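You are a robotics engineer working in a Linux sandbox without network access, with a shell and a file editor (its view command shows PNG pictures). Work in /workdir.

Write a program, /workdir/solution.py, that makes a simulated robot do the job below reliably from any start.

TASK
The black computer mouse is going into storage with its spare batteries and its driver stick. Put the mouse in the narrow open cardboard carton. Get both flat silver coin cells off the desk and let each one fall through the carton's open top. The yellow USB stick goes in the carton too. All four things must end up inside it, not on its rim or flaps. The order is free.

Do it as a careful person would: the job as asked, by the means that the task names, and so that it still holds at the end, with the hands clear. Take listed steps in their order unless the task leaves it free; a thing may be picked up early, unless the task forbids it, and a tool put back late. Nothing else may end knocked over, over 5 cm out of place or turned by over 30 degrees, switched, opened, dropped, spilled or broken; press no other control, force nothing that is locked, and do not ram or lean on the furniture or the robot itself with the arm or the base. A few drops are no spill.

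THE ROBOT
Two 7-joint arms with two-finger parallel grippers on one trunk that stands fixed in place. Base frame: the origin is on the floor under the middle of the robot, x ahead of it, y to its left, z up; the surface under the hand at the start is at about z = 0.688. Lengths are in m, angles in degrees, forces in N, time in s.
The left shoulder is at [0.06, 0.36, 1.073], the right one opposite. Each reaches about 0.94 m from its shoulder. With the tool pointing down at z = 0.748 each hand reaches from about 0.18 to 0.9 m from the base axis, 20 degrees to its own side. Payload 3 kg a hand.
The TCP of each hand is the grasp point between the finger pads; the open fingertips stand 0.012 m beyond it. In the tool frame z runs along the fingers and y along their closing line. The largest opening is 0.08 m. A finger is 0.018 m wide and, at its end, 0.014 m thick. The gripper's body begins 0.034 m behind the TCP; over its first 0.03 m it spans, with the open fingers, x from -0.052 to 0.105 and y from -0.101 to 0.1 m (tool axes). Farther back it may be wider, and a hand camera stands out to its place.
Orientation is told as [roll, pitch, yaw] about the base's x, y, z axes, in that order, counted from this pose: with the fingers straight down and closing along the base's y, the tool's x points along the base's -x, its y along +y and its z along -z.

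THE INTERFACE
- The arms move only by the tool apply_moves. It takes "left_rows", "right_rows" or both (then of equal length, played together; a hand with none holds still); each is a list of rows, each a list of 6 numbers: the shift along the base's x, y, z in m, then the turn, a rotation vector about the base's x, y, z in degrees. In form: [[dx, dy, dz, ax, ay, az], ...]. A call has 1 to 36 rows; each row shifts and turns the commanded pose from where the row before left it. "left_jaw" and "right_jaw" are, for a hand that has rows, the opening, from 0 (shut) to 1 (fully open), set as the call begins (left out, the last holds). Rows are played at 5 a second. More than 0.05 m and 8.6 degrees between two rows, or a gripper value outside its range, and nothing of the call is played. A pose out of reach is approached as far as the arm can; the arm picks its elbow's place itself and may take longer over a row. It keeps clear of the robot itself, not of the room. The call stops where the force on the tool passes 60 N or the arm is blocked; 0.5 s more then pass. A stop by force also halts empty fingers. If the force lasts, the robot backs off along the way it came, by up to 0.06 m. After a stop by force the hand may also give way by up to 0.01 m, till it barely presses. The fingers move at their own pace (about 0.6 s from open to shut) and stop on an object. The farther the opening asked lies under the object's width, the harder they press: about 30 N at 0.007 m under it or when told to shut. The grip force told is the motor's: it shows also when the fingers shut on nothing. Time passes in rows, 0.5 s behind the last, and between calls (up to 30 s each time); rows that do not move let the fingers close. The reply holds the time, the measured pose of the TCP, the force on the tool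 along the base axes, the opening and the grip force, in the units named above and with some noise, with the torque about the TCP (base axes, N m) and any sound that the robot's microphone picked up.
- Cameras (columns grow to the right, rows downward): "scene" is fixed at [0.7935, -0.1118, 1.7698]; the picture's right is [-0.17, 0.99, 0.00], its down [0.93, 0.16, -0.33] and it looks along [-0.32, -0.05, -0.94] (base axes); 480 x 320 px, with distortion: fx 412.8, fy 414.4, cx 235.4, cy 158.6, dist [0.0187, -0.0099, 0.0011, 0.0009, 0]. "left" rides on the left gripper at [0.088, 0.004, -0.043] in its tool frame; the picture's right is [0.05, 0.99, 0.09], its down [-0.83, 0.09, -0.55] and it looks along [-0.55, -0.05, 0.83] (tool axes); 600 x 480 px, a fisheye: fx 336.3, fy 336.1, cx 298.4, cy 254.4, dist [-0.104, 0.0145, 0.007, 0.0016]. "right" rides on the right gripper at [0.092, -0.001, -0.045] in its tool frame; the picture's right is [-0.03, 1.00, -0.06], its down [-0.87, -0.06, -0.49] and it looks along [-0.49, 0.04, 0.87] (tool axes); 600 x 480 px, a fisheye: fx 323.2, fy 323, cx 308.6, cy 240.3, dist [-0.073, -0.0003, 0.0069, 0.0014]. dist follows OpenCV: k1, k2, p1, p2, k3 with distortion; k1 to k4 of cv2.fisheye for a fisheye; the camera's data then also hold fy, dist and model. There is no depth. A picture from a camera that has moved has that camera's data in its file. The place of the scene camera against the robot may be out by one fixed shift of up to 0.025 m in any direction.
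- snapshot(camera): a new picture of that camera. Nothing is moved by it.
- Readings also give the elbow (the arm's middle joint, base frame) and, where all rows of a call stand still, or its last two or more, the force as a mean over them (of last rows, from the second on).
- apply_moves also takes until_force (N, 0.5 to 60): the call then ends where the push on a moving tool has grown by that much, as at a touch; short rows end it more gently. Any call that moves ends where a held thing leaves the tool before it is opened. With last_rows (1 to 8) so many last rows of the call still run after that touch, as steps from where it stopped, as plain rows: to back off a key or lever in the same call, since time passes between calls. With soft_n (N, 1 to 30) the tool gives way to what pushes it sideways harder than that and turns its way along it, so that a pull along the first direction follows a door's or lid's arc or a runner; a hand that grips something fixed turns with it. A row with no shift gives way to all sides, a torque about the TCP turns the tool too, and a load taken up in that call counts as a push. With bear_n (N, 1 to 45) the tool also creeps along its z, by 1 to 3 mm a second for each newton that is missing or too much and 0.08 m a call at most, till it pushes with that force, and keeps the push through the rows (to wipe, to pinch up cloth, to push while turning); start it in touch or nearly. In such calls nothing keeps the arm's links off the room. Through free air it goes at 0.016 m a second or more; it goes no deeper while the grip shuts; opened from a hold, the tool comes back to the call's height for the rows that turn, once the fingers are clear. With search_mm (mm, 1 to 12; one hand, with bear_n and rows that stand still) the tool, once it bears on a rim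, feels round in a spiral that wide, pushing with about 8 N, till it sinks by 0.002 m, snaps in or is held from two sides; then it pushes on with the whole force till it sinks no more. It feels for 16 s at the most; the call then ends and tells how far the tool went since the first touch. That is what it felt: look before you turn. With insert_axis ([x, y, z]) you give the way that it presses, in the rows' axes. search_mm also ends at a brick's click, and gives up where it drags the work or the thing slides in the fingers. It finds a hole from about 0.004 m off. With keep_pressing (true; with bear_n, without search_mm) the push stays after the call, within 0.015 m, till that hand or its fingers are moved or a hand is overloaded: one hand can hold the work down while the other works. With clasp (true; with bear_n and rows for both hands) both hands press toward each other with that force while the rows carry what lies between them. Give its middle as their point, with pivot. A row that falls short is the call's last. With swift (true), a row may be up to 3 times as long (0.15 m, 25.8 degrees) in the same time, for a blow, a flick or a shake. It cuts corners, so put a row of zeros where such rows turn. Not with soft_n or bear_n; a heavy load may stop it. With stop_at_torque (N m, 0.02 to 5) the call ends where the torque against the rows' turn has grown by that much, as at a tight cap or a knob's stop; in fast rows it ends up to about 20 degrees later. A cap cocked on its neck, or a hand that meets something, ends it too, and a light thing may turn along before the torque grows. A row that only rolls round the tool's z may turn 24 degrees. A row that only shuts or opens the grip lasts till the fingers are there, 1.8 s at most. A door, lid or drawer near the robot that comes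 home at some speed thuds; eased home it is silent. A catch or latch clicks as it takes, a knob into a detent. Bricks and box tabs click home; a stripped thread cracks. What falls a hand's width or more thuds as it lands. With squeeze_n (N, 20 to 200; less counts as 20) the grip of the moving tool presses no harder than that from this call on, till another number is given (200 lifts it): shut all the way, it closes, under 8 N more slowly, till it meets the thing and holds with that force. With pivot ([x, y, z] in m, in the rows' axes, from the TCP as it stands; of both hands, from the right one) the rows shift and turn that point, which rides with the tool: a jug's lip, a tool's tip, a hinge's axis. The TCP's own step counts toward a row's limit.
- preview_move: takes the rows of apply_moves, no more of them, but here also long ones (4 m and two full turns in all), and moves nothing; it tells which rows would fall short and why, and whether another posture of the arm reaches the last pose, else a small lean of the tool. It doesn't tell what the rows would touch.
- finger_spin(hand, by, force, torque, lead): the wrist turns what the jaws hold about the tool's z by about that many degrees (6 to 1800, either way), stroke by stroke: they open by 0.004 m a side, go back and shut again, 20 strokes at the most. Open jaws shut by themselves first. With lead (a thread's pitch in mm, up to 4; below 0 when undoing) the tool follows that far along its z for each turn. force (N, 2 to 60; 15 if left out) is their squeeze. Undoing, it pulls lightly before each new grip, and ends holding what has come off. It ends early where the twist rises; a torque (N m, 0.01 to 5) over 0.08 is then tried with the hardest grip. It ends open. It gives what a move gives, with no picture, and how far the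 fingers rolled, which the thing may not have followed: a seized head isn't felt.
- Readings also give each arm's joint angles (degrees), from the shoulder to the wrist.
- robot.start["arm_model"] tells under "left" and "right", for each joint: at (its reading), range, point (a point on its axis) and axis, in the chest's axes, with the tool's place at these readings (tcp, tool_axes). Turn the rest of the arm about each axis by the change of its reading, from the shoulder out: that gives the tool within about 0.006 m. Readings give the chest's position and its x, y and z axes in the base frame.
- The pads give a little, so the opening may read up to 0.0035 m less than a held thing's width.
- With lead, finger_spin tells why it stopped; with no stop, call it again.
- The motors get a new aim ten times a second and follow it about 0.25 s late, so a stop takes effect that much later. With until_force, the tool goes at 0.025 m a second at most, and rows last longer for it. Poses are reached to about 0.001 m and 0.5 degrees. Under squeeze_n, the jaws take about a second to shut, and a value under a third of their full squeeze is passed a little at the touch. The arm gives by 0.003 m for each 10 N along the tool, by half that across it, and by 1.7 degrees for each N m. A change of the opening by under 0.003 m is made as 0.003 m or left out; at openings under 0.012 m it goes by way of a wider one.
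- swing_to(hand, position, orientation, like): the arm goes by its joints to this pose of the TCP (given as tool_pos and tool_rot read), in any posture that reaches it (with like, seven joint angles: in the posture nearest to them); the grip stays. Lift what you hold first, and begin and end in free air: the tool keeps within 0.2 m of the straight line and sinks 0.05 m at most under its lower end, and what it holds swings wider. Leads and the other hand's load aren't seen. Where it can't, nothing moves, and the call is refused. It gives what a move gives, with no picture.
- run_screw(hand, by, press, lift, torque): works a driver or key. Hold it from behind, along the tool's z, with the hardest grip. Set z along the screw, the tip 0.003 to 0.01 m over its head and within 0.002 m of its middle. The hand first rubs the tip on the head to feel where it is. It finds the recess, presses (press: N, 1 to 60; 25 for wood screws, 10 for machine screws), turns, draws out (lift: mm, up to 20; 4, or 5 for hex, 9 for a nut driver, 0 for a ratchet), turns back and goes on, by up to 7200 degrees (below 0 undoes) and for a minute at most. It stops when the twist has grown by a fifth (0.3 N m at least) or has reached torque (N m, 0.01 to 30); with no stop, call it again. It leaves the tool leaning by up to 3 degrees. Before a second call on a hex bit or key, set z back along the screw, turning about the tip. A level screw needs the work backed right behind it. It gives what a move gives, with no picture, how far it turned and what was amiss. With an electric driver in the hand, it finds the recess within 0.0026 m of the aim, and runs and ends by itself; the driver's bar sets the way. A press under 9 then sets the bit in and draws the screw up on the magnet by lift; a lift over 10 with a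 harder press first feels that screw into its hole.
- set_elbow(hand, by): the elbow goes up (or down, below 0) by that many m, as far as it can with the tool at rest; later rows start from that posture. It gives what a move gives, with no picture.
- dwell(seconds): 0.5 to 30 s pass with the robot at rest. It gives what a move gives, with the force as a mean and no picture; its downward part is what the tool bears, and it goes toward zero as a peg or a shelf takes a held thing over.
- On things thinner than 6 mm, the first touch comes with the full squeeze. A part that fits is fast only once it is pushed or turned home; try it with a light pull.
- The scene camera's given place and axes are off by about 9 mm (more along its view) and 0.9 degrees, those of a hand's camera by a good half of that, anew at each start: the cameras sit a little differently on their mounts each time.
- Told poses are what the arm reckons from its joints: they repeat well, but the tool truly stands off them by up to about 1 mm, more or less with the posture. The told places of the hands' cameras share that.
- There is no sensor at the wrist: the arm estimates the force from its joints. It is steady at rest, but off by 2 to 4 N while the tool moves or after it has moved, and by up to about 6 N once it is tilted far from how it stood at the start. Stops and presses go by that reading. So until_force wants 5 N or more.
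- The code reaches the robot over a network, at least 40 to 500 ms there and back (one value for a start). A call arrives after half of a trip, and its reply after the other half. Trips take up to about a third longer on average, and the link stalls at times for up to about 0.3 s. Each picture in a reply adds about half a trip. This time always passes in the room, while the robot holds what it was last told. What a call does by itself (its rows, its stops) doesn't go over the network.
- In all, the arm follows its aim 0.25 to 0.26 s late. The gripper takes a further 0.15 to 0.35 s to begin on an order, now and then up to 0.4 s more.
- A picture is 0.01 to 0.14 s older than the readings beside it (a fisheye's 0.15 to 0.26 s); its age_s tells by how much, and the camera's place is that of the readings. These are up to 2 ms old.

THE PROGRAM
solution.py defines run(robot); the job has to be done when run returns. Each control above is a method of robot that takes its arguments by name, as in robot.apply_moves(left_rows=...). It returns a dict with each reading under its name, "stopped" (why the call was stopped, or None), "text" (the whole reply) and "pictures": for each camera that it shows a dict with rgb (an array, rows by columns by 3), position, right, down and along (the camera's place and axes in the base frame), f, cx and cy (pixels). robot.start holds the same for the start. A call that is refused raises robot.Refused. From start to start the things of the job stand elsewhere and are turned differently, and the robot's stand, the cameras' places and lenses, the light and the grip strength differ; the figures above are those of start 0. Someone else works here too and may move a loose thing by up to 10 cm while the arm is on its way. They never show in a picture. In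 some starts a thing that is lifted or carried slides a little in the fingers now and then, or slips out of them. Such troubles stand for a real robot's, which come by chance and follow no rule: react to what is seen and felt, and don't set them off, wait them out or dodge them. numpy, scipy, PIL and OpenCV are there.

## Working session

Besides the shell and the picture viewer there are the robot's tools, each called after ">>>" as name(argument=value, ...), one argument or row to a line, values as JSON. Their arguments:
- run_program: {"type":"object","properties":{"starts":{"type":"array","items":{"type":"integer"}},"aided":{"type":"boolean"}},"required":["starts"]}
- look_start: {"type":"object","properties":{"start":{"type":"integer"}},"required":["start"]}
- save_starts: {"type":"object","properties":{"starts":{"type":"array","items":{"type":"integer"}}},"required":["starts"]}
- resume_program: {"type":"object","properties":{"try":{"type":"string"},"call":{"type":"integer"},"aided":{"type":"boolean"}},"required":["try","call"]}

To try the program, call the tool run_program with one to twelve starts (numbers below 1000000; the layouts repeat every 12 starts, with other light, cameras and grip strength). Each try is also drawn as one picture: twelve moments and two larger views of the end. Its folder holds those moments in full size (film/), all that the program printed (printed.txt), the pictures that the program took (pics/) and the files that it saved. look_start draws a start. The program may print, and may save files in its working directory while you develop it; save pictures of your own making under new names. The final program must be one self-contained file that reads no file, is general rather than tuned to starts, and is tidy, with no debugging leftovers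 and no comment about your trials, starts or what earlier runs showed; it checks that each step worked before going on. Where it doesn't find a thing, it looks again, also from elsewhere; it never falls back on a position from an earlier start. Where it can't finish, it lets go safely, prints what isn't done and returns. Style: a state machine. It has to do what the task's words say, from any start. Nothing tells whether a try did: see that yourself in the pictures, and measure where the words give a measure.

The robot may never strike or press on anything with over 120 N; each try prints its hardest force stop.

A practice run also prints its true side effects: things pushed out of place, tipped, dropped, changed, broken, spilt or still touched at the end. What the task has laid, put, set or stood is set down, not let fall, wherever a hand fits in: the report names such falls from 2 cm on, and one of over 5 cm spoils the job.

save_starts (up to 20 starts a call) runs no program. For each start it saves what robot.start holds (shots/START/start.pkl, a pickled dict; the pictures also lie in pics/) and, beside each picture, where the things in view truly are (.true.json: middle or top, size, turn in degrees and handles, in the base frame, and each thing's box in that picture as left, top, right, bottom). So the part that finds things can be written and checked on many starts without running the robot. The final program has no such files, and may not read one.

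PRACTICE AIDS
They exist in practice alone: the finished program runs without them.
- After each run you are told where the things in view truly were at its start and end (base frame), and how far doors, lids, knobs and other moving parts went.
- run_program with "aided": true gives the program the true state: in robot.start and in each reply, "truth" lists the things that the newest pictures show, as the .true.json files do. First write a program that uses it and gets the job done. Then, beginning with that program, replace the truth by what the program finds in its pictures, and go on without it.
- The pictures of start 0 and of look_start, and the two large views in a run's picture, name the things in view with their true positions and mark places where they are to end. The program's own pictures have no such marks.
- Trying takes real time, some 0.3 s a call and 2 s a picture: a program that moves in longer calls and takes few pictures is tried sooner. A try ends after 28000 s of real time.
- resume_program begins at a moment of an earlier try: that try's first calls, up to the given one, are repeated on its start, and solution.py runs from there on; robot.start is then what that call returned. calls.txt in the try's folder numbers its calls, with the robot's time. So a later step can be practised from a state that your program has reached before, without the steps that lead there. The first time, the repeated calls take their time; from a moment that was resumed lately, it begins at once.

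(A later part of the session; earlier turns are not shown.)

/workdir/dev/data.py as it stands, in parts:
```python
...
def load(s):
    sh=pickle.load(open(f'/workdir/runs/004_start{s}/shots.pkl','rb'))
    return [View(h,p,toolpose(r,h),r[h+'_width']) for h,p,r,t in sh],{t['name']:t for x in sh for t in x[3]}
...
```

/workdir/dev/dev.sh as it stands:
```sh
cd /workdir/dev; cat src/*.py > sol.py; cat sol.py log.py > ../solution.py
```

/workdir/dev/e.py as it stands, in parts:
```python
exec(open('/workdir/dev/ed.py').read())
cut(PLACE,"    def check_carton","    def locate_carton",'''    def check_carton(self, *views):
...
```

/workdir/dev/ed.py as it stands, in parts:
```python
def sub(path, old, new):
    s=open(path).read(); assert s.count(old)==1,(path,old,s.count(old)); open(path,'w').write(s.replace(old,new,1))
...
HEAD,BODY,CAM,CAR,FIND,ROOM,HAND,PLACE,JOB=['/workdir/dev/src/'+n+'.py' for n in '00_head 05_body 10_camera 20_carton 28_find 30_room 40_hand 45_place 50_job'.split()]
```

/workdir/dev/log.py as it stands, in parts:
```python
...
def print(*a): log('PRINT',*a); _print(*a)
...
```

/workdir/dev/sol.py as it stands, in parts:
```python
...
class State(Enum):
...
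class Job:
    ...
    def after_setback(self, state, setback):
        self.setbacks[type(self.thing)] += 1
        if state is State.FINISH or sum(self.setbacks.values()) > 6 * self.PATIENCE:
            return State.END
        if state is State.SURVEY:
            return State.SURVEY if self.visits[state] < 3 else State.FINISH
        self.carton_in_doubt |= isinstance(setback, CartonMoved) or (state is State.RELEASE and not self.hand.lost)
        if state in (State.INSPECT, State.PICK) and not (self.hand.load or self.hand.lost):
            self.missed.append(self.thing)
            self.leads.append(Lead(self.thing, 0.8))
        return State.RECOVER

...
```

```bash
cd /workdir && cat dev/src/28_find.py; cat dev/log.py; cat dev/brief.py; cat dev/lg.sh dev/sum.sh dev/moved.py
```

```text
# ---------------------------------------------------------------- finding the loose things

def blend(views, grid, measure):
    """The mean of a measure over the views that show each grid point; near views count most."""
    total, weights = 0, 1e-6
    for view in views:
        rgb, seen = view.colours(grid)
        seen = cv2.erode(seen.astype(np.uint8), np.ones((5, 5), np.uint8))
        weight = (seen / ((grid - view.pose.p) ** 2).sum(2) ** 2).astype(np.float32)[..., None]
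        total, weights = total + weight * np.atleast_3d(measure(rgb / view.white)), weights + weight
    return total / weights


def edge_field(rgb, faint=0.012):
    """Edge directions as doubled angles (cosine, sine), about 1 long at a clear edge; then lightness."""
    image = cv2.GaussianBlur(np.sqrt(rgb + 0.03), (0, 0), 1.0)
    along_x, along_y = np.gradient(image, axis=(0, 1))
    size = (along_x ** 2 + along_y ** 2).sum(2) + faint ** 2
    return np.dstack([(along_x ** 2 - along_y ** 2).sum(2) / size, (2 * along_x * along_y).sum(2) / size,
                      image.mean(2)])


def yellowness(rgb):
    red, green, blue = cv2.split(cv2.GaussianBlur(rgb, (0, 0), 0.7))
    return (np.minimum(red, green) - blue - 0.3 * np.abs(red - green)) / ((red + green) / 2 + 0.15)


def outline_match(field, ring, cell):
    """How well the edges follow a closed level outline when it is centred on each grid point."""
    reach = int(np.abs(ring).max() / cell) + 2
    tangent = unit(np.roll(ring, -1, 0) - np.roll(ring, 1, 0))
    kernel = np.zeros((2 * reach + 1, 2 * reach + 1, 2), np.float32)
    doubled = np.c_[tangent[:, 1] ** 2 - tangent[:, 0] ** 2, -2 * tangent[:, 0] * tangent[:, 1]]
    np.add.at(kernel, tuple(np.round(ring[:, :2] / cell + reach).astype(int).T), doubled / len(ring))
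    return sum(cv2.filter2D(field[..., k], -1, kernel[..., k], borderType=cv2.BORDER_CONSTANT) for k in (0, 1))


def peaks(score, spacing, least):
    """Indices of the local maxima over a threshold, best first."""
    found = np.argwhere((score == ndimage.maximum_filter(score, spacing)) & (score > least))
    return [tuple(index) for index in found[np.argsort(-score[tuple(found.T)])]]


class Cell(Shape):
    """A coin cell lying flat."""

    NAME, WIDTH, HEIGHT = "coin cell", 0.0187, 0.0028
    FROM_AFAR, FROM_CLOSE = 0.5, 0.6        # the least scores that count as a sighting
    GRIP_RANGE = (0.0145, 0.021)
    SEARCH_AREA = ([0.6, 0.1], 0.5)
    RING = np.array([level(a) for a in range(0, 360, 3)]) * WIDTH / 2
    SKIN = np.vstack([RING[::10], RING[::10] + HEIGHT * Z])

    @classmethod
    def find_rims(cls, views, centre, half, desk, scale):
        """Round edges of the right size at the desk's level, each with a score."""
        grid = plane_grid(centre, half, 0.001, desk + 0.002)
        field = blend(views, grid, edge_field)
        score = np.max([outline_match(field, cls.RING * scale * k, 0.001) for k in (0.95, 1.03)], 0)
        score = cv2.GaussianBlur(score, (0, 0), 0.7)
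        return [(cls(Pose(grid[index]).at_height(desk), scale), float(score[index]))
                for index in peaks(score, 15, cls.FROM_AFAR)]

    @classmethod
    def find(cls, views, centre, half, desk, scale):
        """Those of the rims that enclose a light and fairly plain face."""
        found = []
        for cell, score in cls.find_rims(views, centre, half, desk, scale):
            face = blend(views, plane_grid(cell.pose.p, 0.012, 0.001, desk + 0.002), edge_field)
            inner_edges = outline_match(face, 0.55 * cls.RING * scale, 0.001)[12, 12]
            if inner_edges < score - 0.12 and face[8:17, 8:17, 2].mean() > 0.36:
                found.append((cell, score))
        return found

    def sighted(self, view):
        """The cell as a close view shows it, or None if it is gone."""
        found = self.find_rims([view], self.pose.p, 0.022, self.pose.p[2], self.scale)
        return found[0][0] if found else None


class Stick(Shape):
    """The USB stick: x runs along it from the middle of its yellow body; its plug may be at either end."""

    NAME, LENGTH, WIDTH, HEIGHT = "USB stick", 0.0375, 0.0167, 0.0075
    FROM_AFAR, FROM_CLOSE = 0.4, 0.58
    GRIP_RANGE = (0.004, 0.056)
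    SEARCH_AREA = ([0.6, 0.1], 0.5)
    BODY = box_edges((-LENGTH / 2, -WIDTH / 2, 0), (LENGTH / 2, WIDTH / 2, HEIGHT))
    SKIN = np.vstack([BODY, box_edges((-0.031, -0.006, 0.001), (0.031, 0.006, 0.006))])

    @classmethod
    def find(cls, views, centre, half, desk, scale):
        """Yellow rectangles of the right size at the desk's level, each with a score."""
        grid = plane_grid(centre, half, 0.001, desk + 0.6 * cls.HEIGHT * scale)
        value = blend(views, grid, yellowness)[..., 0]
        strongest = cv2.dilate(value, np.ones((13, 13), np.uint8))
        yellow = ((value > 0.55 * strongest) & (strongest > 0.25)).astype(np.uint8)
        yellow = cv2.morphologyEx(yellow, cv2.MORPH_CLOSE, np.ones((7, 7), np.uint8))
        size, found = np.array([cls.LENGTH, cls.WIDTH]) * scale + 0.002, []
        for contour in cv2.findContours(yellow, cv2.RETR_EXTERNAL, cv2.CHAIN_APPROX_SIMPLE)[0]:
            corners = grid[0, 0, :2] + 0.001 * cv2.boxPoints(cv2.minAreaRect(contour))[:, ::-1]
            short, long = sorted(np.diff(corners[:3], axis=0), key=np.linalg.norm)
            sides = np.linalg.norm([long, short], axis=1)
            filled = 1e-6 * cv2.contourArea(cv2.convexHull(contour)) / (sides.prod() + 1e-6)
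            score = float(filled - np.linalg.norm(sides - size) / 0.025)
            found.append((cls(Pose([*corners.mean(0), desk], turn(Z, heading(long))), scale), score))
        return found

    def sighted(self, view):
        """The stick if a close view shows yellow all along both of its sides, or None."""
        middle = np.array([0, 0, self.HEIGHT / 2])
        rgb, seen = view.colours(self.place(middle + 0.75 * (self.BODY - middle)).reshape(9, 4, 3))
        yellow = yellowness(rgb / view.white) > 0.15
        log("   stick yellow", round((yellow & seen).sum() / max(seen.sum(), 1), 2), seen.sum())
        return self if (yellow & seen).sum() >= 0.5 * seen.sum() else None


class Mouse(Shape):
    """A dome on a flat sole: x runs to its nose, z up from the sole."""

    NAME = "mouse"
    BUTTONS = (0.018, 0.05)     # where they begin and end; their sides are the only upright faces to grip
    FROM_AFAR, FROM_CLOSE = 0.71, 0.65
    GRIP_RANGE = (0.045, 0.063)
    SEARCH_AREA = ([0.6, -0.2], 0.65)
    # x, half width and height of its cross sections
    SECTIONS = np.array([(-55, 1.5, 5), (-47, 20, 21), (-42, 26, 28), (-37, 30, 32), (-29, 33.7, 35.5),
                         (-20, 35, 37), (-8, 34.3, 36), (4, 32.3, 33.5), (22, 29, 28), (38, 25.6, 22),
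                         (46, 21, 18), (55, 1.5, 4)]) / 1000
    SKIN = np.array(
        [(x, y * np.cos(a), z * np.sin(a)) for x, y, z in SECTIONS for a in np.linspace(0, np.pi, 17)]
        + [(x, y, z) for x, z in ((0.018, 0.029), (0.05, 0.019), (0.05, 0.016)) for y in (-0.0255, 0.0255)])

    def outline(self, view):
        return self.silhouette(self.own(view.pose.p), 40)

    @classmethod
    def silhouette(cls, eye, count):
        """Short pieces along the contour that the eye sees, all in the mouse's own frame."""
        rays = cls.SKIN - eye
        ahead = unit(rays.mean(0))
        flat = rays @ np.linalg.svd(ahead[None])[2][1:].T / np.maximum(rays @ ahead, 0.005)[:, None]
        ring = cls.SKIN[ConvexHull(flat).vertices]
        ring = np.vstack([ring, ring[:1]])
        length = np.r_[0, np.cumsum(np.linalg.norm(np.diff(ring, axis=0), axis=1))]
        stops = (np.linspace(0, length[-1], count, endpoint=False) + [[-0.004], [0], [0.004]]) % length[-1]
        before, here, after = np.stack([np.interp(stops, length, column) for column in ring.T], 2)
        return np.stack([here - (after - before) / 2, here + (after - before) / 2], 1)

    def blemish(self, views):
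        """How far the pictures' colours within its outline are from plain black."""
        marks = []
        for view in views:
            ring = self.outline(view).mean(1)
            rgb, seen = view.colours(self.place(np.linspace(ring.mean(0), ring, 21)[4:18]))
            shade = np.sqrt(rgb / view.white + 0.03)
            if seen.all(0).any():
                marks.append(np.mean((4 * np.abs(np.diff(shade, 2, axis=0)) + np.maximum(shade[1:-1] - 0.6, 0))[:, seen.all(0)]))
        return float(np.mean(marks)) if marks else 1.0

    @classmethod
    def find(cls, views, centre, half, desk, scale):
        """Plain black domes of the right outline, each with a score."""
        cell, headings, scores = 0.0025, range(0, 360, 10), []
        grid = plane_grid(centre, half, cell, desk + 0.006)
        field = cv2.GaussianBlur(blend(views, grid, lambda rgb: edge_field(rgb, 0.025)), (0, 0), 0.8)
        busy = 0.5 * np.hypot(field[..., 0], field[..., 1]) + np.maximum(field[..., 2] - 0.5, 0)
        for yaw in headings:
            ring = cls.silhouette(10 * Z, 160).mean(1) @ turn(Z, yaw).T * scale
            inside = cv2.fillConvexPoly(np.zeros((61, 61), np.float32),
                                        np.round(30 + 0.8 * ring[:, 1::-1] / cell).astype(np.int32), 1)
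            scores.append(outline_match(field, ring, cell) - cv2.filter2D(busy, -1, inside / inside.sum()))
        found = []
        for index in peaks(np.max(scores, 0), 15, 0.03)[:8]:
            place, yaw = grid[index], headings[int(np.argmax([score[index] for score in scores]))]
            near = sorted((v for v in views if v.sees(place)), key=lambda v: np.linalg.norm(v.pose.p - place))[:4]
            fits = [fit_shape(cls(Pose(place, turn(Z, yaw + flip)).at_height(desk), scale), near,
                              [0.008, 0.008, 0.0005, 0.002, 0.002, 0.15, 0.01], (8, 5, 3, 2)) for flip in (0, 180)]
            best = max(fits, key=lambda fit: edge_support(fit, near))
            found.append((best, edge_support(best, near) - 0.5 * best.blemish(near)))
        return found

    def sighted(self, view):
        """The mouse as a close view shows it, or None if it is gone."""
        fit = fit_shape(self, [view], [0.004, 0.004, 0.0005, 0.002, 0.002, 0.05, 0.002], (14, 9, 5, 3))
        log("   track", fit.pose.p, round(heading(fit.pose.R[:, 0]), 1), round(edge_support(fit, [view]), 2), round(fit.blemish([view]), 2))
        return fit if edge_support(fit, [view]) > 0.4 else None




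# ======== dev logging
import pickle, time, traceback
np.set_printoptions(precision=4,suppress=True,linewidth=250)
LOG=[]; SHOTS=[]; LAST={}; TRUE={}
NAMES={'mouse':'M','open game pad carton':'K','old coin cell':'O','coin cell':'C','usb stick':'U'}
_print=print
def log(*a): LOG.append('%6.1f #%d '%(LAST.get('time',0),LAST.get('n',0))+' '.join(str(x) for x in a))
def print(*a): log('PRINT',*a); _print(*a)
def rp(p): return '%s%s'%(np.round(p.p,3).tolist(),np.round(Rotation.from_matrix(p.R@TOOL_DOWN).as_euler('xyz',degrees=True)).astype(int).tolist())
class Spy:
    def __init__(s,r): s._r=r; s.start=r.start; s.Refused=r.Refused; LAST.update({k:v for k,v in r.start.items() if k not in('pictures','truth','arm_model')}); LAST['n']=0; s._truth(r.start); [SHOTS.append((h,r.start['pictures'][h],dict(LAST),r.start.get('truth'))) for h in HANDS]
    def _truth(s,r):
        for t in r.get('truth') or []:
            if t['name'] in NAMES:
                c=np.array(t['centre']); rel=[c]+[Pose(LAST[h+'_tool_pos'],Rotation.from_euler('xyz',LAST[h+'_tool_rot'],degrees=True).as_matrix()@TOOL_DOWN).into(c) for h in HANDS]
                o=TRUE.get(t['name']); TRUE[t['name']]=rel
                near=[i for i in (1,2) if np.linalg.norm(rel[i])<.07]
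                if o is None or min(np.abs(o[i]-rel[i]).max() for i in [0]+near)>.0016: log('   TRUE',NAMES[t['name']],t['centre'],t['yaw'],t['tilt'],*[(HANDS[i-1],np.round(o[i]*1e3) if o else '',np.round(rel[i]*1e3)) for i in near])
    def __getattr__(s,n):
        def f(**k):
            LAST['n']+=1
            try: r=getattr(s._r,n)(**k)
            except s.Refused as e:
                LAST['n']-=1; log('  REFUSED',n,str(e)[:50],np.round(k.get('like',0)),LAST.get(k.get('hand','left')+'_joint angles')); raise
            if n=='snapshot':
                SHOTS.append((k['camera'],r['pictures'][k['camera']],dict(LAST),r.get('truth'))); log('  snap',len(SHOTS)-1,k['camera']); s._truth(r)
            else:
                LAST.update({a:v for a,v in r.items() if a not in('pictures','truth')})
                h=k.get('hand') or ('left' if 'left_rows' in k else 'right')
                heard=[l for l in r['text'].split('\n') if 'heard' in l]
                if n!='dwell' or heard or r['stopped']:
                    log(' ',n[:5],h[0],r[h+'_tool_pos'],np.round(r[h+'_tool_rot']).astype(int).tolist(),'w',r[h+'_width'],'F',r[h+'_wrist_force'],(r['stopped'] or '')[:90],heard or '')
                s._truth(r)
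            return r
        return f
def _wrap(cls,name,show):
    g=getattr(cls,name)
    def f(*a,**k):
        if name.startswith('do_'): log('==',name)
        t=time.process_time(); r=g(*a,**k)
        if show: log('   >',name,show(r,*a),'%.1fs'%(time.process_time()-t))
        return r
    setattr(cls,name,f)
for n in dir(Job):
    if n.startswith('do_'): _wrap(Job,n,None)
for cls in [c for c in list(globals().values()) if isinstance(c,type) and c.__name__ in('Job','Scene','Workplace')]:
    if hasattr(cls,'find'): _wrap(cls,'find',lambda r,s,kind,*a:(kind.NAME,[(np.round(t.pose.p[:2],4).tolist(),round(heading(t.pose.R[:,0])),round(float(sc),2)) for t,sc in sorted(r,key=lambda x:-x[1])[:4]]))
    if hasattr(cls,'plan'): _wrap(cls,'plan',lambda r,*a:(round(r.cost),rp(r.poses[-1]),r.opening and round(r.opening,3),np.round(r.posture).astype(int).tolist()))
def run(robot):
    job=None
    try:
        job=Job(Spy(robot)); job.run()
    finally:
        sc=getattr(job,'place',job)
        if sc is not None and sc.carton is not None: log('desk',sc.desk,'carton',sc.carton.place([0,0.0047,0.0965]),heading(sc.carton.pose.R[:,0]),sc.carton.scale,'cpu',time.process_time())
        open('log.txt','w').write('\n'.join(LOG)+'\n'); pickle.dump(SHOTS,open('shots.pkl','wb'))
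        if sc is not None and sc.carton is not None: pickle.dump(dict(mount=sc.survey.mount,desk=sc.desk,carton=(sc.carton.pose.p,sc.carton.pose.R,sc.carton.scale),clutter=sc.clutter,tall=sc.tall_clutter),open('state.pkl','wb'))
# brief.py RUN... : one short block per run
import sys,re,numpy as np
for run in sys.argv[1:]:
    L=open(f'/workdir/runs/{run}/log.txt').read().split('\n')
    num=lambda s:[float(x) for x in re.findall(r'-?\d+\.?\d*',s)]
    sup=[(np.mean(num(l.split('support')[1]) or [9]),l.split()[1]) for l in L if 'carton support' in l]
    F=sorted([(round(np.linalg.norm(num(l.split(' F ')[1].split(']')[0]))),l.split()[1],l.split()[2]) for l in L if ' F [' in l and 'stopped in row' not in l],reverse=True)[:2]
    print(*[str(x).replace("np.float64","").replace(" ","").replace("\x27","") for x in (run,'sup',[(round(a,2),b) for a,b in sorted(sup)[:2]],'F',F,'plans',[int(num(l.split('plan')[1])[0]) for l in L if '> plan' in l],'in',[num(l.split('inside')[1])[:3] for l in L if ' inside ' in l],'refit',[l.split()[-2] for l in L if 'refit' in l],'search',sum('do_search' in l for l in L),'ref',sum('REFUSED' in l for l in L))])
# lg.sh run from to : log lines of calls from..to
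awk -v a=$2 -v b=$3 '{n=substr($2,2)+0; if(n>=a&&n<=b)print}' /workdir/runs/$1/log.txt | grep -v "snap\|== do_ch" | sed -e "s/array//g" -e 's/  */ /g' -e 's/stopped in row/SR/' -e 's/np.float64//' | cut -c1-${4:-150}
# key lines of runs
for r in "$@"; do echo "== $r"; grep "PRINT\|plan\|REFUS\|support\|refit\|track\|located\|inside\|yellow\|TRUE [KM]" /workdir/runs/$r/log.txt | sed -e "s/array//g" -e 's/  */ /g' -e 's/np.float64//' -e 's/^ *[0-9.]* //' | cut -c1-125; done
import pickle,sys,numpy as np
for run in sys.argv[1:]:
    sh=pickle.load(open(f'/workdir/runs/{run}/shots.pkl','rb')); last={}
    for i,(h,p,r,T) in enumerate(sh):
        for t in T or []:
            n=t['name']
            if 'centre' not in t or ('key' in n and 'space' not in n) or 'mouse' in n or 'cell' in n or 'usb' in n or 'recharg' in n: continue
            if n in last and np.abs(np.subtract(t['centre'],last[n][1])).max()>.003: print(run,n,last[n],'->',r['n'],t['centre'])
            if n not in last and 'monitor' in n: print(run,'monitor first',r['n'],t['centre'],t['axis'])
            last[n]=(r['n'],t['centre'])
```

```bash
cd /workdir && python3 dev/moved.py 018_start{3,4,6,8,9,14} | cut -c1-160; grep -n "PRINT" runs/018_start*/log.txt | cut -c1-150
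```

```text
018_start3 monitor first 22 [0.849, -0.185, 1.048] [-0.21, 0.98, 0.0]
018_start4 monitor first 212 [0.912, -0.445, 1.064] [-0.14, 0.99, 0.0]
018_start4 open game pad carton (314, [0.78, 0.244, 0.906]) -> 323 [0.786, 0.249, 0.906]
018_start6 monitor first 0 [0.776, -0.282, 1.067] [-0.1, 0.99, 0.0]
018_start6 monitor first 6 [0.801, -0.563, 1.286] [0.0, 0.0, -1.0]
018_start8 monitor first 0 [0.859, -0.494, 1.017] [-0.04, 1.0, 0.0]
018_start8 open game pad carton (235, [0.55, 0.141, 0.866]) -> 241 [0.554, 0.137, 0.866]
018_start9 monitor first 0 [0.831, -0.372, 0.933] [-0.15, 0.99, 0.0]
018_start9 monitor first 191 [0.863, -0.613, 1.121] [0.0, 0.0, -1.0]
018_start14 monitor first 252 [1.012, -0.214, 1.065] [-0.21, 0.98, 0.0]
018_start14 open game pad carton (310, [0.798, 0.316, 0.908]) -> 315 [0.796, 0.319, 0.908]
runs/018_start14/log.txt:98: 168.1 #89 PRINT pick: the coin cell is no longer where it was
runs/018_start4/log.txt:55:  92.1 #51 PRINT pick: the coin cell is no longer where it was
runs/018_start9/log.txt:52:  84.2 #48 PRINT pick: the coin cell is no longer where it was
runs/018_start9/log.txt:235: 323.4 #213 PRINT pick: the mouse slipped out of the fingers
runs/018_start9/log.txt:299: 417.3 #274 PRINT release: the mouse has shifted in the fingers
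```

```bash
cd /workdir && sh dev/lg.sh 018_start9 200 300 170
```

```text
 306.6 #202 carton support [0.43 0.32]
 310.3 #203 apply r [0.553, -0.4773, 0.8165] [0, 0, 7] w 0.08 F [-0.6, -0.3, 0.1] 
 311.4 #205 carton support [0.32]
 312.5 #207 track [ 0.5333 -0.4789 0.7017] 9.0 0.83 0.14
 314.8 #208 apply r [0.5528, -0.4763, 0.7606] [0, 0, 7] w 0.08 F [0.0, -0.1, -0.2] 
 315.9 #210 track [ 0.5336 -0.4784 0.7018] 8.3 0.8 0.15
 318.9 #211 apply r [0.5529, -0.4763, 0.7257] [0, 0, 8] w 0.08 F [0.2, -0.1, -0.4] 
 321.5 #212 apply r [0.5529, -0.4763, 0.7258] [0, 0, 8] w 0.0518 F [0.0, -0.1, -0.2] 
 323.4 #213 apply r [0.5525, -0.4762, 0.765] [0, 0, 7] w 0.0369 F [1.2, 0.6, -1.2] SR 7 (right hand): the held thing left the tool; the commanded pose is now the 
 323.4 #213 TRUE M [0.535, -0.476, 0.719] -86.0 0 ('right', ([21., 0., 7.]), ([18., 2., 46.]))
 323.4 #213 PRINT pick: the mouse slipped out of the fingers
 323.4 #213 == do_recover
 327.5 #214 apply r [0.5524, -0.4774, 1.1017] [0, 0, 7] w 0.0003 F [0.3, -0.1, -1.1] 
 327.5 #214 == do_inspect
 331.6 #215 swing r [0.5103, -0.3735, 1.0627] [0, 5, -30] w 0.0003 F [-0.3, 0.2, -1.0] 
 334.4 #218 swing r [0.5297, -0.467, 1.0826] [5, 9, -75] w 0.0003 F [0.2, 1.1, -1.3] 
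 335.8 #219 swing r [0.5478, -0.5608, 1.1028] [0, 20, -120] w 0.0003 F [-0.6, 0.8, -1.5] 
 338.8 #222 swing r [0.5329, -0.5639, 1.1141] [10, 10, -74] w 0.0003 F [0.8, 1.0, -0.7] 
 340.5 #223 swing r [0.5174, -0.5657, 1.1233] [7, 0, -30] w 0.0003 F [-0.5, 0.9, -0.8] 
 342.2 #224 swing r [0.5024, -0.569, 1.133] [1, -1, 15] w 0.0003 F [0.4, 1.1, -0.8] 
 344.0 #225 swing r [0.4876, -0.5711, 1.1425] [0, 5, 60] w 0.0003 F [1.4, 0.8, -0.2] 
 346.8 #228 swing r [0.3721, -0.4925, 1.1469] [0, -10, 30] w 0.0003 F [-0.8, 1.3, -0.7] 
 349.6 #231 swing r [0.5017, -0.4589, 1.1026] [0, 5, 30] w 0.0003 F [-0.5, -0.8, -0.6] 
 350.7 #233 > find ('mouse', [([0.5362, -0.4775], 3, 0.78), ([0.6892, -0.2821], 9, 0.66)]) 2.5s
 350.7 #233 == do_pick
 350.7 #233 > plan (8, '[0.556, -0.476, 0.726][0, 0, 3]', 0.08, [89, 27, -110, 122, 27, 70, -37]) 0.1s
 357.6 #234 swing r [0.5559, -0.4758, 1.1014] [0, 0, 4] w 0.0003 F [0.3, 0.6, -0.1] 
 359.9 #238 carton support [0.46 0.31]
 363.5 #239 apply r [0.5562, -0.4761, 0.8163] [0, 0, 3] w 0.08 F [-0.9, 0.1, -0.9] 
 364.6 #241 carton support [0.32]
 365.7 #243 track [ 0.5374 -0.4769 0.7015] 4.9 0.79 0.14
 368.0 #244 apply r [0.5567, -0.476, 0.7606] [0, 0, 4] w 0.08 F [0.0, 0.1, 0.3] 
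 369.1 #246 track [ 0.5374 -0.4766 0.7012] 4.4 0.76 0.15
 372.2 #247 apply r [0.5565, -0.4758, 0.7262] [0, 0, 4] w 0.08 F [0.4, 1.1, -0.5] 
 375.0 #248 apply r [0.5568, -0.4756, 0.7263] [0, 0, 4] w 0.0512 F [0.5, 1.6, 1.8] 
 380.4 #249 apply r [0.5553, -0.4768, 1.1013] [0, 0, 4] w 0.0512 F [0.3, 0.2, -2.0] 
 380.4 #249 == do_hand_over
 382.5 #250 swing r [0.5272, -0.1999, 1.0657] [16, -16, 44] w 0.0502 F [-0.1, -0.9, -2.1] 
 382.5 #250 TRUE M [0.513, -0.209, 1.052] -41.0 26 ('right', ([20., -0., 6.]), ([20., 1., 9.]))
 386.8 #251 swing r [0.4995, 0.0767, 1.0307] [0, -45, 90] w 0.0502 F [-1.4, 0.4, -3.3] 
 388.9 #252 swing l [0.5002, 0.155, 1.1006] [0, -45, -90] w 0.0245 F [2.4, 1.5, 0.4] 
 390.9 #253 apply l [0.5, 0.1333, 1.0787] [0, -45, -90] w 0.0797 F [3.0, 1.0, 0.8] 
 393.1 #257 refit [0.4989 0.0679 1.0107] 49 [21. -1. 25.] 0.78 1
 394.9 #258 apply l [0.4994, 0.118, 1.0681] [0, -41, -90] w 0.0797 F [2.0, 1.7, 0.0] 
 397.4 #259 apply l [0.5001, 0.0977, 1.0459] [-1, -41, -90] w 0.0797 F [1.2, 0.7, -0.2] 
 400.2 #260 apply l [0.4996, 0.0976, 1.0458] [-1, -41, -90] w 0.0502 F [-0.1, 1.8, 0.0] 
 402.3 #261 apply r [0.4997, 0.0769, 1.0304] [0, -45, 90] w 0.08 F [-0.7, 0.1, -0.9] 
 405.3 #262 apply r [0.4998, -0.0295, 1.1368] [0, -45, 90] w 0.08 F [-0.7, -0.2, -2.0] 
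 407.5 #266 refit [0.4999 0.0705 1.0098] 47 [45. -1. 23.] 0.84 1
 407.5 #266 == do_release
 409.2 #267 swing r [0.4604, -0.2155, 1.1412] [5, -29, 68] w 0.08 F [0.9, 0.3, -1.4] 
 410.8 #268 swing r [0.4199, -0.4003, 1.1457] [0, -15, 50] w 0.08 F [-0.2, 0.5, -1.0] 
 410.8 #268 > plan (137, '[0.747, 0.1, 0.86][0, 0, -30]', 0.059, [21, 38, 0, 71, 0, 72, -9]) 0.3s
 413.0 #269 swing l [0.6239, 0.0984, 1.0316] [-11, -17, -58] w 0.0502 F [1.7, 0.6, 0.0] 
 413.0 #269 TRUE M [0.621, 0.086, 0.982] 31.0 76 ('left', ([ 2., 1., 47.]), ([ 6., 1., 51.]))
 415.1 #270 swing l [0.7492, 0.1001, 1.0179] [0, 0, -30] w 0.0502 F [0.1, 0.6, 0.1] 
 417.3 #274 carton support [0.38 0.36]
 417.3 #274 refit [0.7437 0.1018 0.9691] 93 [49. -2. 21.] 0.89 1
 417.3 #274 PRINT release: the mouse has shifted in the fingers
 417.3 #274 == do_recover
 419.3 #275 swing l [0.7225, 0.2146, 1.1305] [0, -10, -60] w 0.0502 F [2.0, -0.3, -1.0] 
 422.7 #278 swing l [0.6613, 0.1624, 1.1169] [12, -6, -120] w 0.0502 F [1.6, 1.4, -1.4] 
 424.7 #279 swing l [0.6002, 0.1095, 1.1041] [15, 8, -179] w 0.0502 F [2.0, 0.4, -0.5] 
 426.4 #280 swing l [0.5394, 0.058, 1.0906] [0, 20, 120] w 0.0499 F [1.8, 0.2, -1.6] ['heard: click']
 427.5 #282 carton located 0.75 [-0.0009 0. -0. -0.1299 0.0472 0.036 ]
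 427.5 #282 == do_release
 427.5 #282 > plan (137, '[0.751, 0.1, 0.869][0, 0, -30]', 0.059, [20, 39, 0, 69, 0, 72, -9]) 0.3s
 429.7 #283 swing l [0.5925, 0.0688, 1.0726] [12, 9, 174] w 0.0499 F [0.5, -0.5, -1.2] 
 431.5 #284 swing l [0.6456, 0.0792, 1.0561] [10, -3, -135] w 0.0499 F [1.3, 0.5, -2.5] 
 433.3 #285 swing l [0.6988, 0.0897, 1.0379] [2, -5, -82] w 0.0499 F [-0.3, 1.1, -1.6] 
 435.2 #286 swing l [0.7524, 0.1004, 1.0206] [0, 0, -30] w 0.0499 F [-0.1, 1.5, -1.8] 
 437.4 #290 carton support [0.29 0.29]
 437.4 #290 refit [0.7469 0.1018 0.9709] 91 [50. -2. 22.] 0.9 1
 444.9 #291 apply l [0.7492, 0.1007, 0.8689] [0, 1, -30] w 0.0499 F [0.7, -0.7, -0.8] 
 446.1 #293 carton support [0.3]
 448.2 #294 apply l [0.7492, 0.1007, 0.869] [0, 1, -30] w 0.0589 F [0.5, -0.9, 0.2] 
 448.2 #294 TRUE M [0.747, 0.091, 0.749] 61.0 117
 448.2 #294 TRUE O [0.758, 0.16, 0.704] 101.0 179
 448.2 #294 TRUE C [0.76, 0.096, 0.704] 160.0 1
 450.5 #295 apply l [0.7515, 0.1007, 1.0208] [-1, 0, -30] w 0.0589 F [1.5, 1.8, 0.3] 
 450.5 #295 == do_verify
 452.2 #296 swing l [0.7603, 0.1301, 0.9828] [-7, 8, 15] w 0.0589 F [1.4, 1.2, -0.1] 
 453.8 #297 swing l [0.7687, 0.1578, 0.9463] [0, 20, 60] w 0.0589 F [1.3, 1.2, 1.0] 
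 454.9 #299 inside 1 [0.083 0.802 0.67 ]
 454.9 #299 == do_finish
 457.4 #300 swing l [0.5938, 0.2795, 1.0455] [-13, 2, 12] w 0.0589 F [0.6, 0.4, 0.0] 
```

```bash
cd /workdir && grep -n "click" runs/01[0-8]_start*/log.txt | sed -e 's/  */ /g' | cut -c1-170
```

```text
runs/010_start7/log.txt:369: 529.6 #303 apply l [0.4999, 0.1034, 1.1294] [0, -52, -91] w 0.056 F [2.0, -2.4, 2.7] ['heard: click']
runs/015_start11/log.txt:807:1128.7 #599 apply l [0.8429, -0.0109, 0.9512] [-23, -6, 72] w 0.0651 F [2.1, -1.7, 1.2] ['heard: click']
runs/015_start7/log.txt:1795:2493.4 #1459 apply l [0.8291, 0.0093, 0.9749] [-16, 8, 74] w 0.0655 F [0.1, -0.1, -0.1] ['heard: click']
runs/017_start2/log.txt:1716:2218.5 #1541 apply l [0.8029, 0.3195, 0.9833] [0, 0, -143] w 0.0675 F [-0.4, -1.9, 2.1] ['heard: click']
runs/018_start4/log.txt:332: 499.9 #315 apply l [0.7814, 0.2418, 0.9834] [0, -1, 157] w 0.0677 F [-0.1, -0.8, 3.4] ['heard: click']
runs/018_start9/log.txt:305: 426.4 #280 swing l [0.5394, 0.058, 1.0906] [0, 20, 120] w 0.0499 F [1.8, 0.2, -1.6] ['heard: click']
```

```bash
cd /workdir && python3 - <<'E'
import pickle
sh=pickle.load(open('runs/018_start9/shots.pkl','rb'))
seen=None
for i,(h,p,r,T) in enumerate(sh):
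    s=[(t['name'],{k:v for k,v in t.items() if k not in('name','box','centre','size','yaw','tilt','axis','top')}) for t in T or [] if 'mouse' in t['name']]
    if s and str(s)!=seen and (i<3 or r['n']>240):
        print(r['n'],str(s)[:500]); seen=str(s)
E
```

```text
0 [('mouse', {'foot_top_z': [0.701, 0.737]})]
241 [('mouse', {'foot_top_z': [0.701, 0.737]}), ('mouse right button', {'handles': [[0.571, -0.488, 0.725]], 'moves': 'slides', 'now': -0.0, 'shut_open': [0.0, 0.001]}), ('mouse left button', {'handles': [[0.569, -0.459, 0.725]], 'moves': 'slides', 'now': -0.0, 'shut_open': [0.0, 0.001]})]
255 [('mouse', {'foot_top_z': [0.955, 1.063]}), ('mouse right button', {'handles': [[0.514, 0.087, 1.038]], 'moves': 'slides', 'now': 0.0002, 'shut_open': [0.0, 0.001]}), ('mouse left button', {'handles': [[0.485, 0.087, 1.039]], 'moves': 'slides', 'now': 0.0001, 'shut_open': [0.0, 0.001]})]
264 [('mouse', {'foot_top_z': [0.954, 1.062]}), ('mouse left button', {'handles': [[0.486, 0.086, 1.038]], 'moves': 'slides', 'now': -0.0, 'shut_open': [0.0, 0.001]}), ('mouse right button', {'handles': [[0.515, 0.087, 1.038]], 'moves': 'slides', 'now': 0.0001, 'shut_open': [0.0, 0.001]})]
272 [('mouse', {'foot_top_z': [0.91, 1.022]}), ('mouse left button', {'handles': [[0.745, 0.087, 1.0]], 'moves': 'slides', 'now': -0.0, 'shut_open': [0.0, 0.001]}), ('mouse right button', {'handles': [[0.758, 0.112, 1.0]], 'moves': 'slides', 'now': -0.0, 'shut_open': [0.0, 0.001]})]
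277 [('mouse', {'foot_top_z': [1.022, 1.136]}), ('mouse left button', {'handles': [[0.714, 0.203, 1.114]], 'moves': 'slides', 'now': -0.0, 'shut_open': [0.0, 0.001]}), ('mouse right button', {'handles': [[0.738, 0.218, 1.114]], 'moves': 'slides', 'now': -0.0, 'shut_open': [0.0, 0.001]})]
282 [('mouse', {'foot_top_z': [0.985, 1.101]}), ('mouse left button', {'handles': [[0.554, 0.062, 1.072]], 'moves': 'slides', 'now': -0.0, 'shut_open': [0.0, 0.001]}), ('mouse right button', {'handles': [[0.531, 0.046, 1.073]], 'moves': 'slides', 'now': 0.0003, 'shut_open': [0.0, 0.001]})]
288 [('mouse', {'foot_top_z': [0.911, 1.024]}), ('mouse left button', {'handles': [[0.748, 0.087, 1.002]], 'moves': 'slides', 'now': -0.0, 'shut_open': [0.0, 0.001]}), ('mouse right button', {'handles': [[0.76, 0.114, 1.001]], 'moves': 'slides', 'now': 0.0002, 'shut_open': [0.0, 0.001]})]
293 [('mouse', {'foot_top_z': [0.759, 0.872]}), ('mouse left button', {'handles': [[0.745, 0.088, 0.85]], 'moves': 'slides', 'now': -0.0, 'shut_open': [0.0, 0.001]}), ('mouse right button', {'handles': [[0.757, 0.114, 0.849]], 'moves': 'slides', 'now': 0.0002, 'shut_open': [0.0, 0.001]})]
299 [('mouse', {'foot_top_z': [0.69, 0.807]}), ('mouse right button', {'handles': [[0.773, 0.094, 0.776]], 'moves': 'slides', 'now': -0.0, 'shut_open': [0.0, 0.001]}), ('mouse left button', {'handles': [[0.759, 0.069, 0.777]], 'moves': 'slides', 'now': -0.0, 'shut_open': [0.0, 0.001]})]
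```

```bash
cd /workdir && sh dev/lg.sh 018_start4 305 323 170; echo; sh dev/lg.sh 018_start8 228 241 170; echo;  sh dev/lg.sh 018_start14 303 315 170
```

```text
 482.4 #305 swing l [0.6428, 0.1699, 1.1646] [18, -13, -148] w 0.0587 F [-2.2, -3.3, -0.3] 
 485.1 #306 swing l [0.7841, 0.2417, 1.1542] [0, -1, 158] w 0.0587 F [-2.0, -1.9, 1.0] 
 487.5 #310 carton support [0.32 0.39]
 487.5 #310 refit [0.7854 0.2404 1.1065] 88 [48. -0. 25.] 0.92 1
 495.6 #311 apply l [0.7815, 0.2417, 0.9852] [0, -1, 157] w 0.0587 F [-0.7, -0.3, 1.9] 
 496.6 #312 apply l [0.7814, 0.2418, 0.9834] [0, -1, 157] w 0.0587 F [0.0, -0.8, 2.5] 
 497.7 #314 carton support [0.34]
 499.9 #315 apply l [0.7814, 0.2418, 0.9834] [0, -1, 157] w 0.0677 F [-0.1, -0.8, 3.4] ['heard: click']
 499.9 #315 TRUE M [0.792, 0.266, 0.831] -51.0 107
 499.9 #315 TRUE K [0.786, 0.249, 0.906] 70.0 2
 499.9 #315 TRUE O [0.819, 0.306, 0.798] 82.0 178
 499.9 #315 TRUE C [0.794, 0.25, 0.799] -49.0 2
 499.9 #315 TRUE U [0.785, 0.218, 0.802] -103.0 92
 502.1 #316 apply l [0.7837, 0.2406, 1.1542] [0, -1, 157] w 0.0677 F [0.0, -1.0, -0.2] 
 502.1 #316 == do_verify
 504.4 #317 swing l [0.7829, 0.2549, 1.1367] [3, -3, -144] w 0.0677 F [-1.8, -0.9, 0.7] 
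 506.5 #318 swing l [0.7823, 0.2691, 1.1195] [-1, -8, -86] w 0.0677 F [-2.0, -1.2, 1.8] 
 508.6 #319 swing l [0.7814, 0.2838, 1.1025] [-11, -5, -27] w 0.0677 F [-1.9, -0.3, 1.9] 
 510.7 #320 swing l [0.7803, 0.2981, 1.0852] [-13, 8, 31] w 0.0677 F [-0.3, -0.5, 2.2] 
 512.9 #321 swing l [0.7798, 0.3119, 1.0671] [0, 20, 90] w 0.0677 F [0.5, -1.6, 0.9] 
 514.0 #323 inside 0 [0.004 0.495 0.552]
 514.0 #323 == do_finish

 413.8 #231 carton support [0.4 0.38]
 413.8 #231 refit [0.5557 0.1385 1.0603] 88 [47. 1. 25.] 0.85 1
 422.1 #232 apply l [0.5526, 0.1402, 0.9404] [0, 0, 156] w 0.0562 F [-0.6, -1.0, 3.8] 
 423.1 #233 apply l [0.5526, 0.1402, 0.9407] [0, 0, 156] w 0.0562 F [-0.5, -1.0, 3.7] 
 424.3 #235 carton support [0.35]
 427.0 #236 apply l [0.5525, 0.1401, 0.9413] [0, 0, 156] w 0.065 F [-0.1, -1.4, 2.7] 
 427.0 #236 TRUE M [0.533, 0.103, 0.814] -108.0 113
 427.0 #236 TRUE K [0.554, 0.137, 0.866] 62.0 0
 427.0 #236 TRUE O [0.56, 0.131, 0.764] -117.0 0
 427.0 #236 TRUE C [0.535, 0.134, 0.764] 2.0 0
 429.4 #237 apply l [0.5519, 0.1401, 1.107] [0, 0, 156] w 0.065 F [0.0, -1.3, 0.8] 
 429.4 #237 == do_verify
 431.6 #238 swing l [0.5367, 0.1089, 1.0681] [-7, 7, -163] w 0.065 F [-0.8, 1.6, 0.5] 
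 433.9 #239 swing l [0.5225, 0.0779, 1.0278] [0, 20, -120] w 0.065 F [-1.2, 0.7, 1.8] 
 435.1 #241 inside 0 [0.09 0.748 0.635]
 435.1 #241 == do_finish

 533.3 #306 carton support [0.36 0.29]
 533.3 #306 refit [0.8033 0.3187 1.1069] 89 [50. 1. 24.] 0.84 1
 541.8 #307 apply l [0.8016, 0.3186, 0.9865] [0, 0, -143] w 0.0584 F [-1.1, 1.2, -0.8] 
 542.9 #308 apply l [0.8015, 0.3187, 0.9853] [0, 0, -143] w 0.0584 F [-1.6, 1.5, -1.2] 
 544.1 #310 carton support [0.32]
 546.7 #311 apply l [0.8015, 0.3187, 0.9854] [0, 0, -143] w 0.0672 F [-1.2, 1.6, -0.5] 
 546.7 #311 TRUE M [0.777, 0.335, 0.854] -53.0 112
 546.7 #311 TRUE K [0.796, 0.319, 0.908] 127.0 0
 546.7 #311 TRUE O [0.782, 0.303, 0.803] 40.0 0
 546.7 #311 TRUE C [0.792, 0.374, 0.803] 43.0 0
 546.7 #311 TRUE U [0.808, 0.309, 0.807] -99.0 92
 549.0 #312 apply l [0.8011, 0.3184, 1.156] [0, 0, -143] w 0.0672 F [-1.4, -0.2, -1.2] 
 549.0 #312 == do_verify
 551.6 #313 swing l [0.8076, 0.2583, 1.0728] [0, 20, -90] w 0.0672 F [-1.4, -0.2, 1.5] 
 552.9 #315 inside 0 [0.033 0.546 0.63 ]
 552.9 #315 == do_finish
```

```bash
cd /workdir && grep -n "slipped\|no longer" runs/01[0-8]_start*/log.txt | sed -e 's/  */ /g' -e 's/runs.//' -e 's/log.txt:[0-9]*://' -e 's/PRINT//' | cut -c1-100 | grep -v "017_start2\|015_start7\|015_start11" | head -60; ls runs
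```

```text
010_start7/ 95.0 #49  pick: the coin cell slipped out of the fingers
010_start7/ 132.8 #72  pick: the USB stick slipped out of the fingers
010_start7/ 206.4 #115  release: the coin cell slipped out of the fingers
010_start7/ 374.3 #212  release: the carton is no longer where it was
010_start7/ 395.6 #224  release: the coin cell slipped out of the fingers
015_start2/ 515.4 #303  pick: the coin cell is no longer where it was
015_start2/ 543.7 #321  pick: the coin cell is no longer where it was
015_start2/ 605.1 #359  pick: the coin cell is no longer where it was
015_start2/ 748.0 #453  pick: the coin cell is no longer where it was
015_start2/ 802.6 #487  pick: the coin cell is no longer where it was
015_start2/ 827.3 #502  pick: the coin cell is no longer where it was
015_start2/ 866.7 #524  pick: the coin cell is no longer where it was
015_start2/ 897.1 #541  pick: the coin cell is no longer where it was
015_start2/1016.0 #614  pick: the coin cell is no longer where it was
015_start2/1096.3 #667  pick: the coin cell is no longer where it was
017_start1/ 122.9 #59  release: the coin cell slipped out of the fingers
017_start1/ 161.5 #85  pick: the coin cell is no longer where it was
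017_start11/ 91.6 #43  pick: the coin cell is no longer where it was
017_start5/ 99.0 #49  pick: the coin cell slipped out of the fingers
017_start7/ 163.6 #87  pick: the USB stick slipped out of the fingers
017_start7/ 260.9 #145  release: the coin cell slipped out of the fingers
018_start14/ 168.1 #89  pick: the coin cell is no longer where it was
018_start4/ 92.1 #51  pick: the coin cell is no longer where it was
018_start9/ 84.2 #48  pick: the coin cell is no longer where it was
018_start9/ 323.4 #213  pick: the mouse slipped out of the fingers
002_start0
003_start0
004_start0
004_start1
004_start10
004_start11
004_start2
004_start3
004_start4
004_start5
004_start6
004_start7
004_start8
004_start9
005_start0
006_start4
006_start7
007_start0
008_start1
008_start2
008_start7
008_start8
009_start7
010_start0
010_start7
011_start7
012_start7
013_start7
014_start0
015_start11
015_start2
015_start3
015_start7
016_start3
017_start1
017_start10
017_start11
017_start2
017_start5
017_start7
018_start14
018_start3
018_start4
018_start6
018_start8
018_start9
```

```bash
cd /workdir && cat dev/ed.py && python3 - <<'E'
exec(open('dev/ed.py').read())
sub(JOB,"""        self.carton_in_doubt |= isinstance(setback, CartonMoved) or (state is State.RELEASE and not self.hand.lost)
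""","""        held_up_at_mouth = state is State.RELEASE and self.hand.way_back and self.hand.load
        self.carton_in_doubt |= isinstance(setback, CartonMoved) or bool(held_up_at_mouth)
""")
E
sh dev/dev.sh; df -h . | tail -1; du -sh runs
```

```text
def sub(path, old, new):
    s=open(path).read(); assert s.count(old)==1,(path,old,s.count(old)); open(path,'w').write(s.replace(old,new,1))
def cut(path, a, b, new):
    s=open(path).read(); i=s.index(a); j=s.index(b,i) if b else len(s); open(path,'w').write(s[:i]+new+s[j:])
HEAD,BODY,CAM,CAR,FIND,ROOM,HAND,PLACE,JOB=['/workdir/dev/src/'+n+'.py' for n in '00_head 05_body 10_camera 20_carton 28_find 30_room 40_hand 45_place 50_job'.split()]
/dev/vda        252G  5.2G   76G   7% /
3.3G	runs
```

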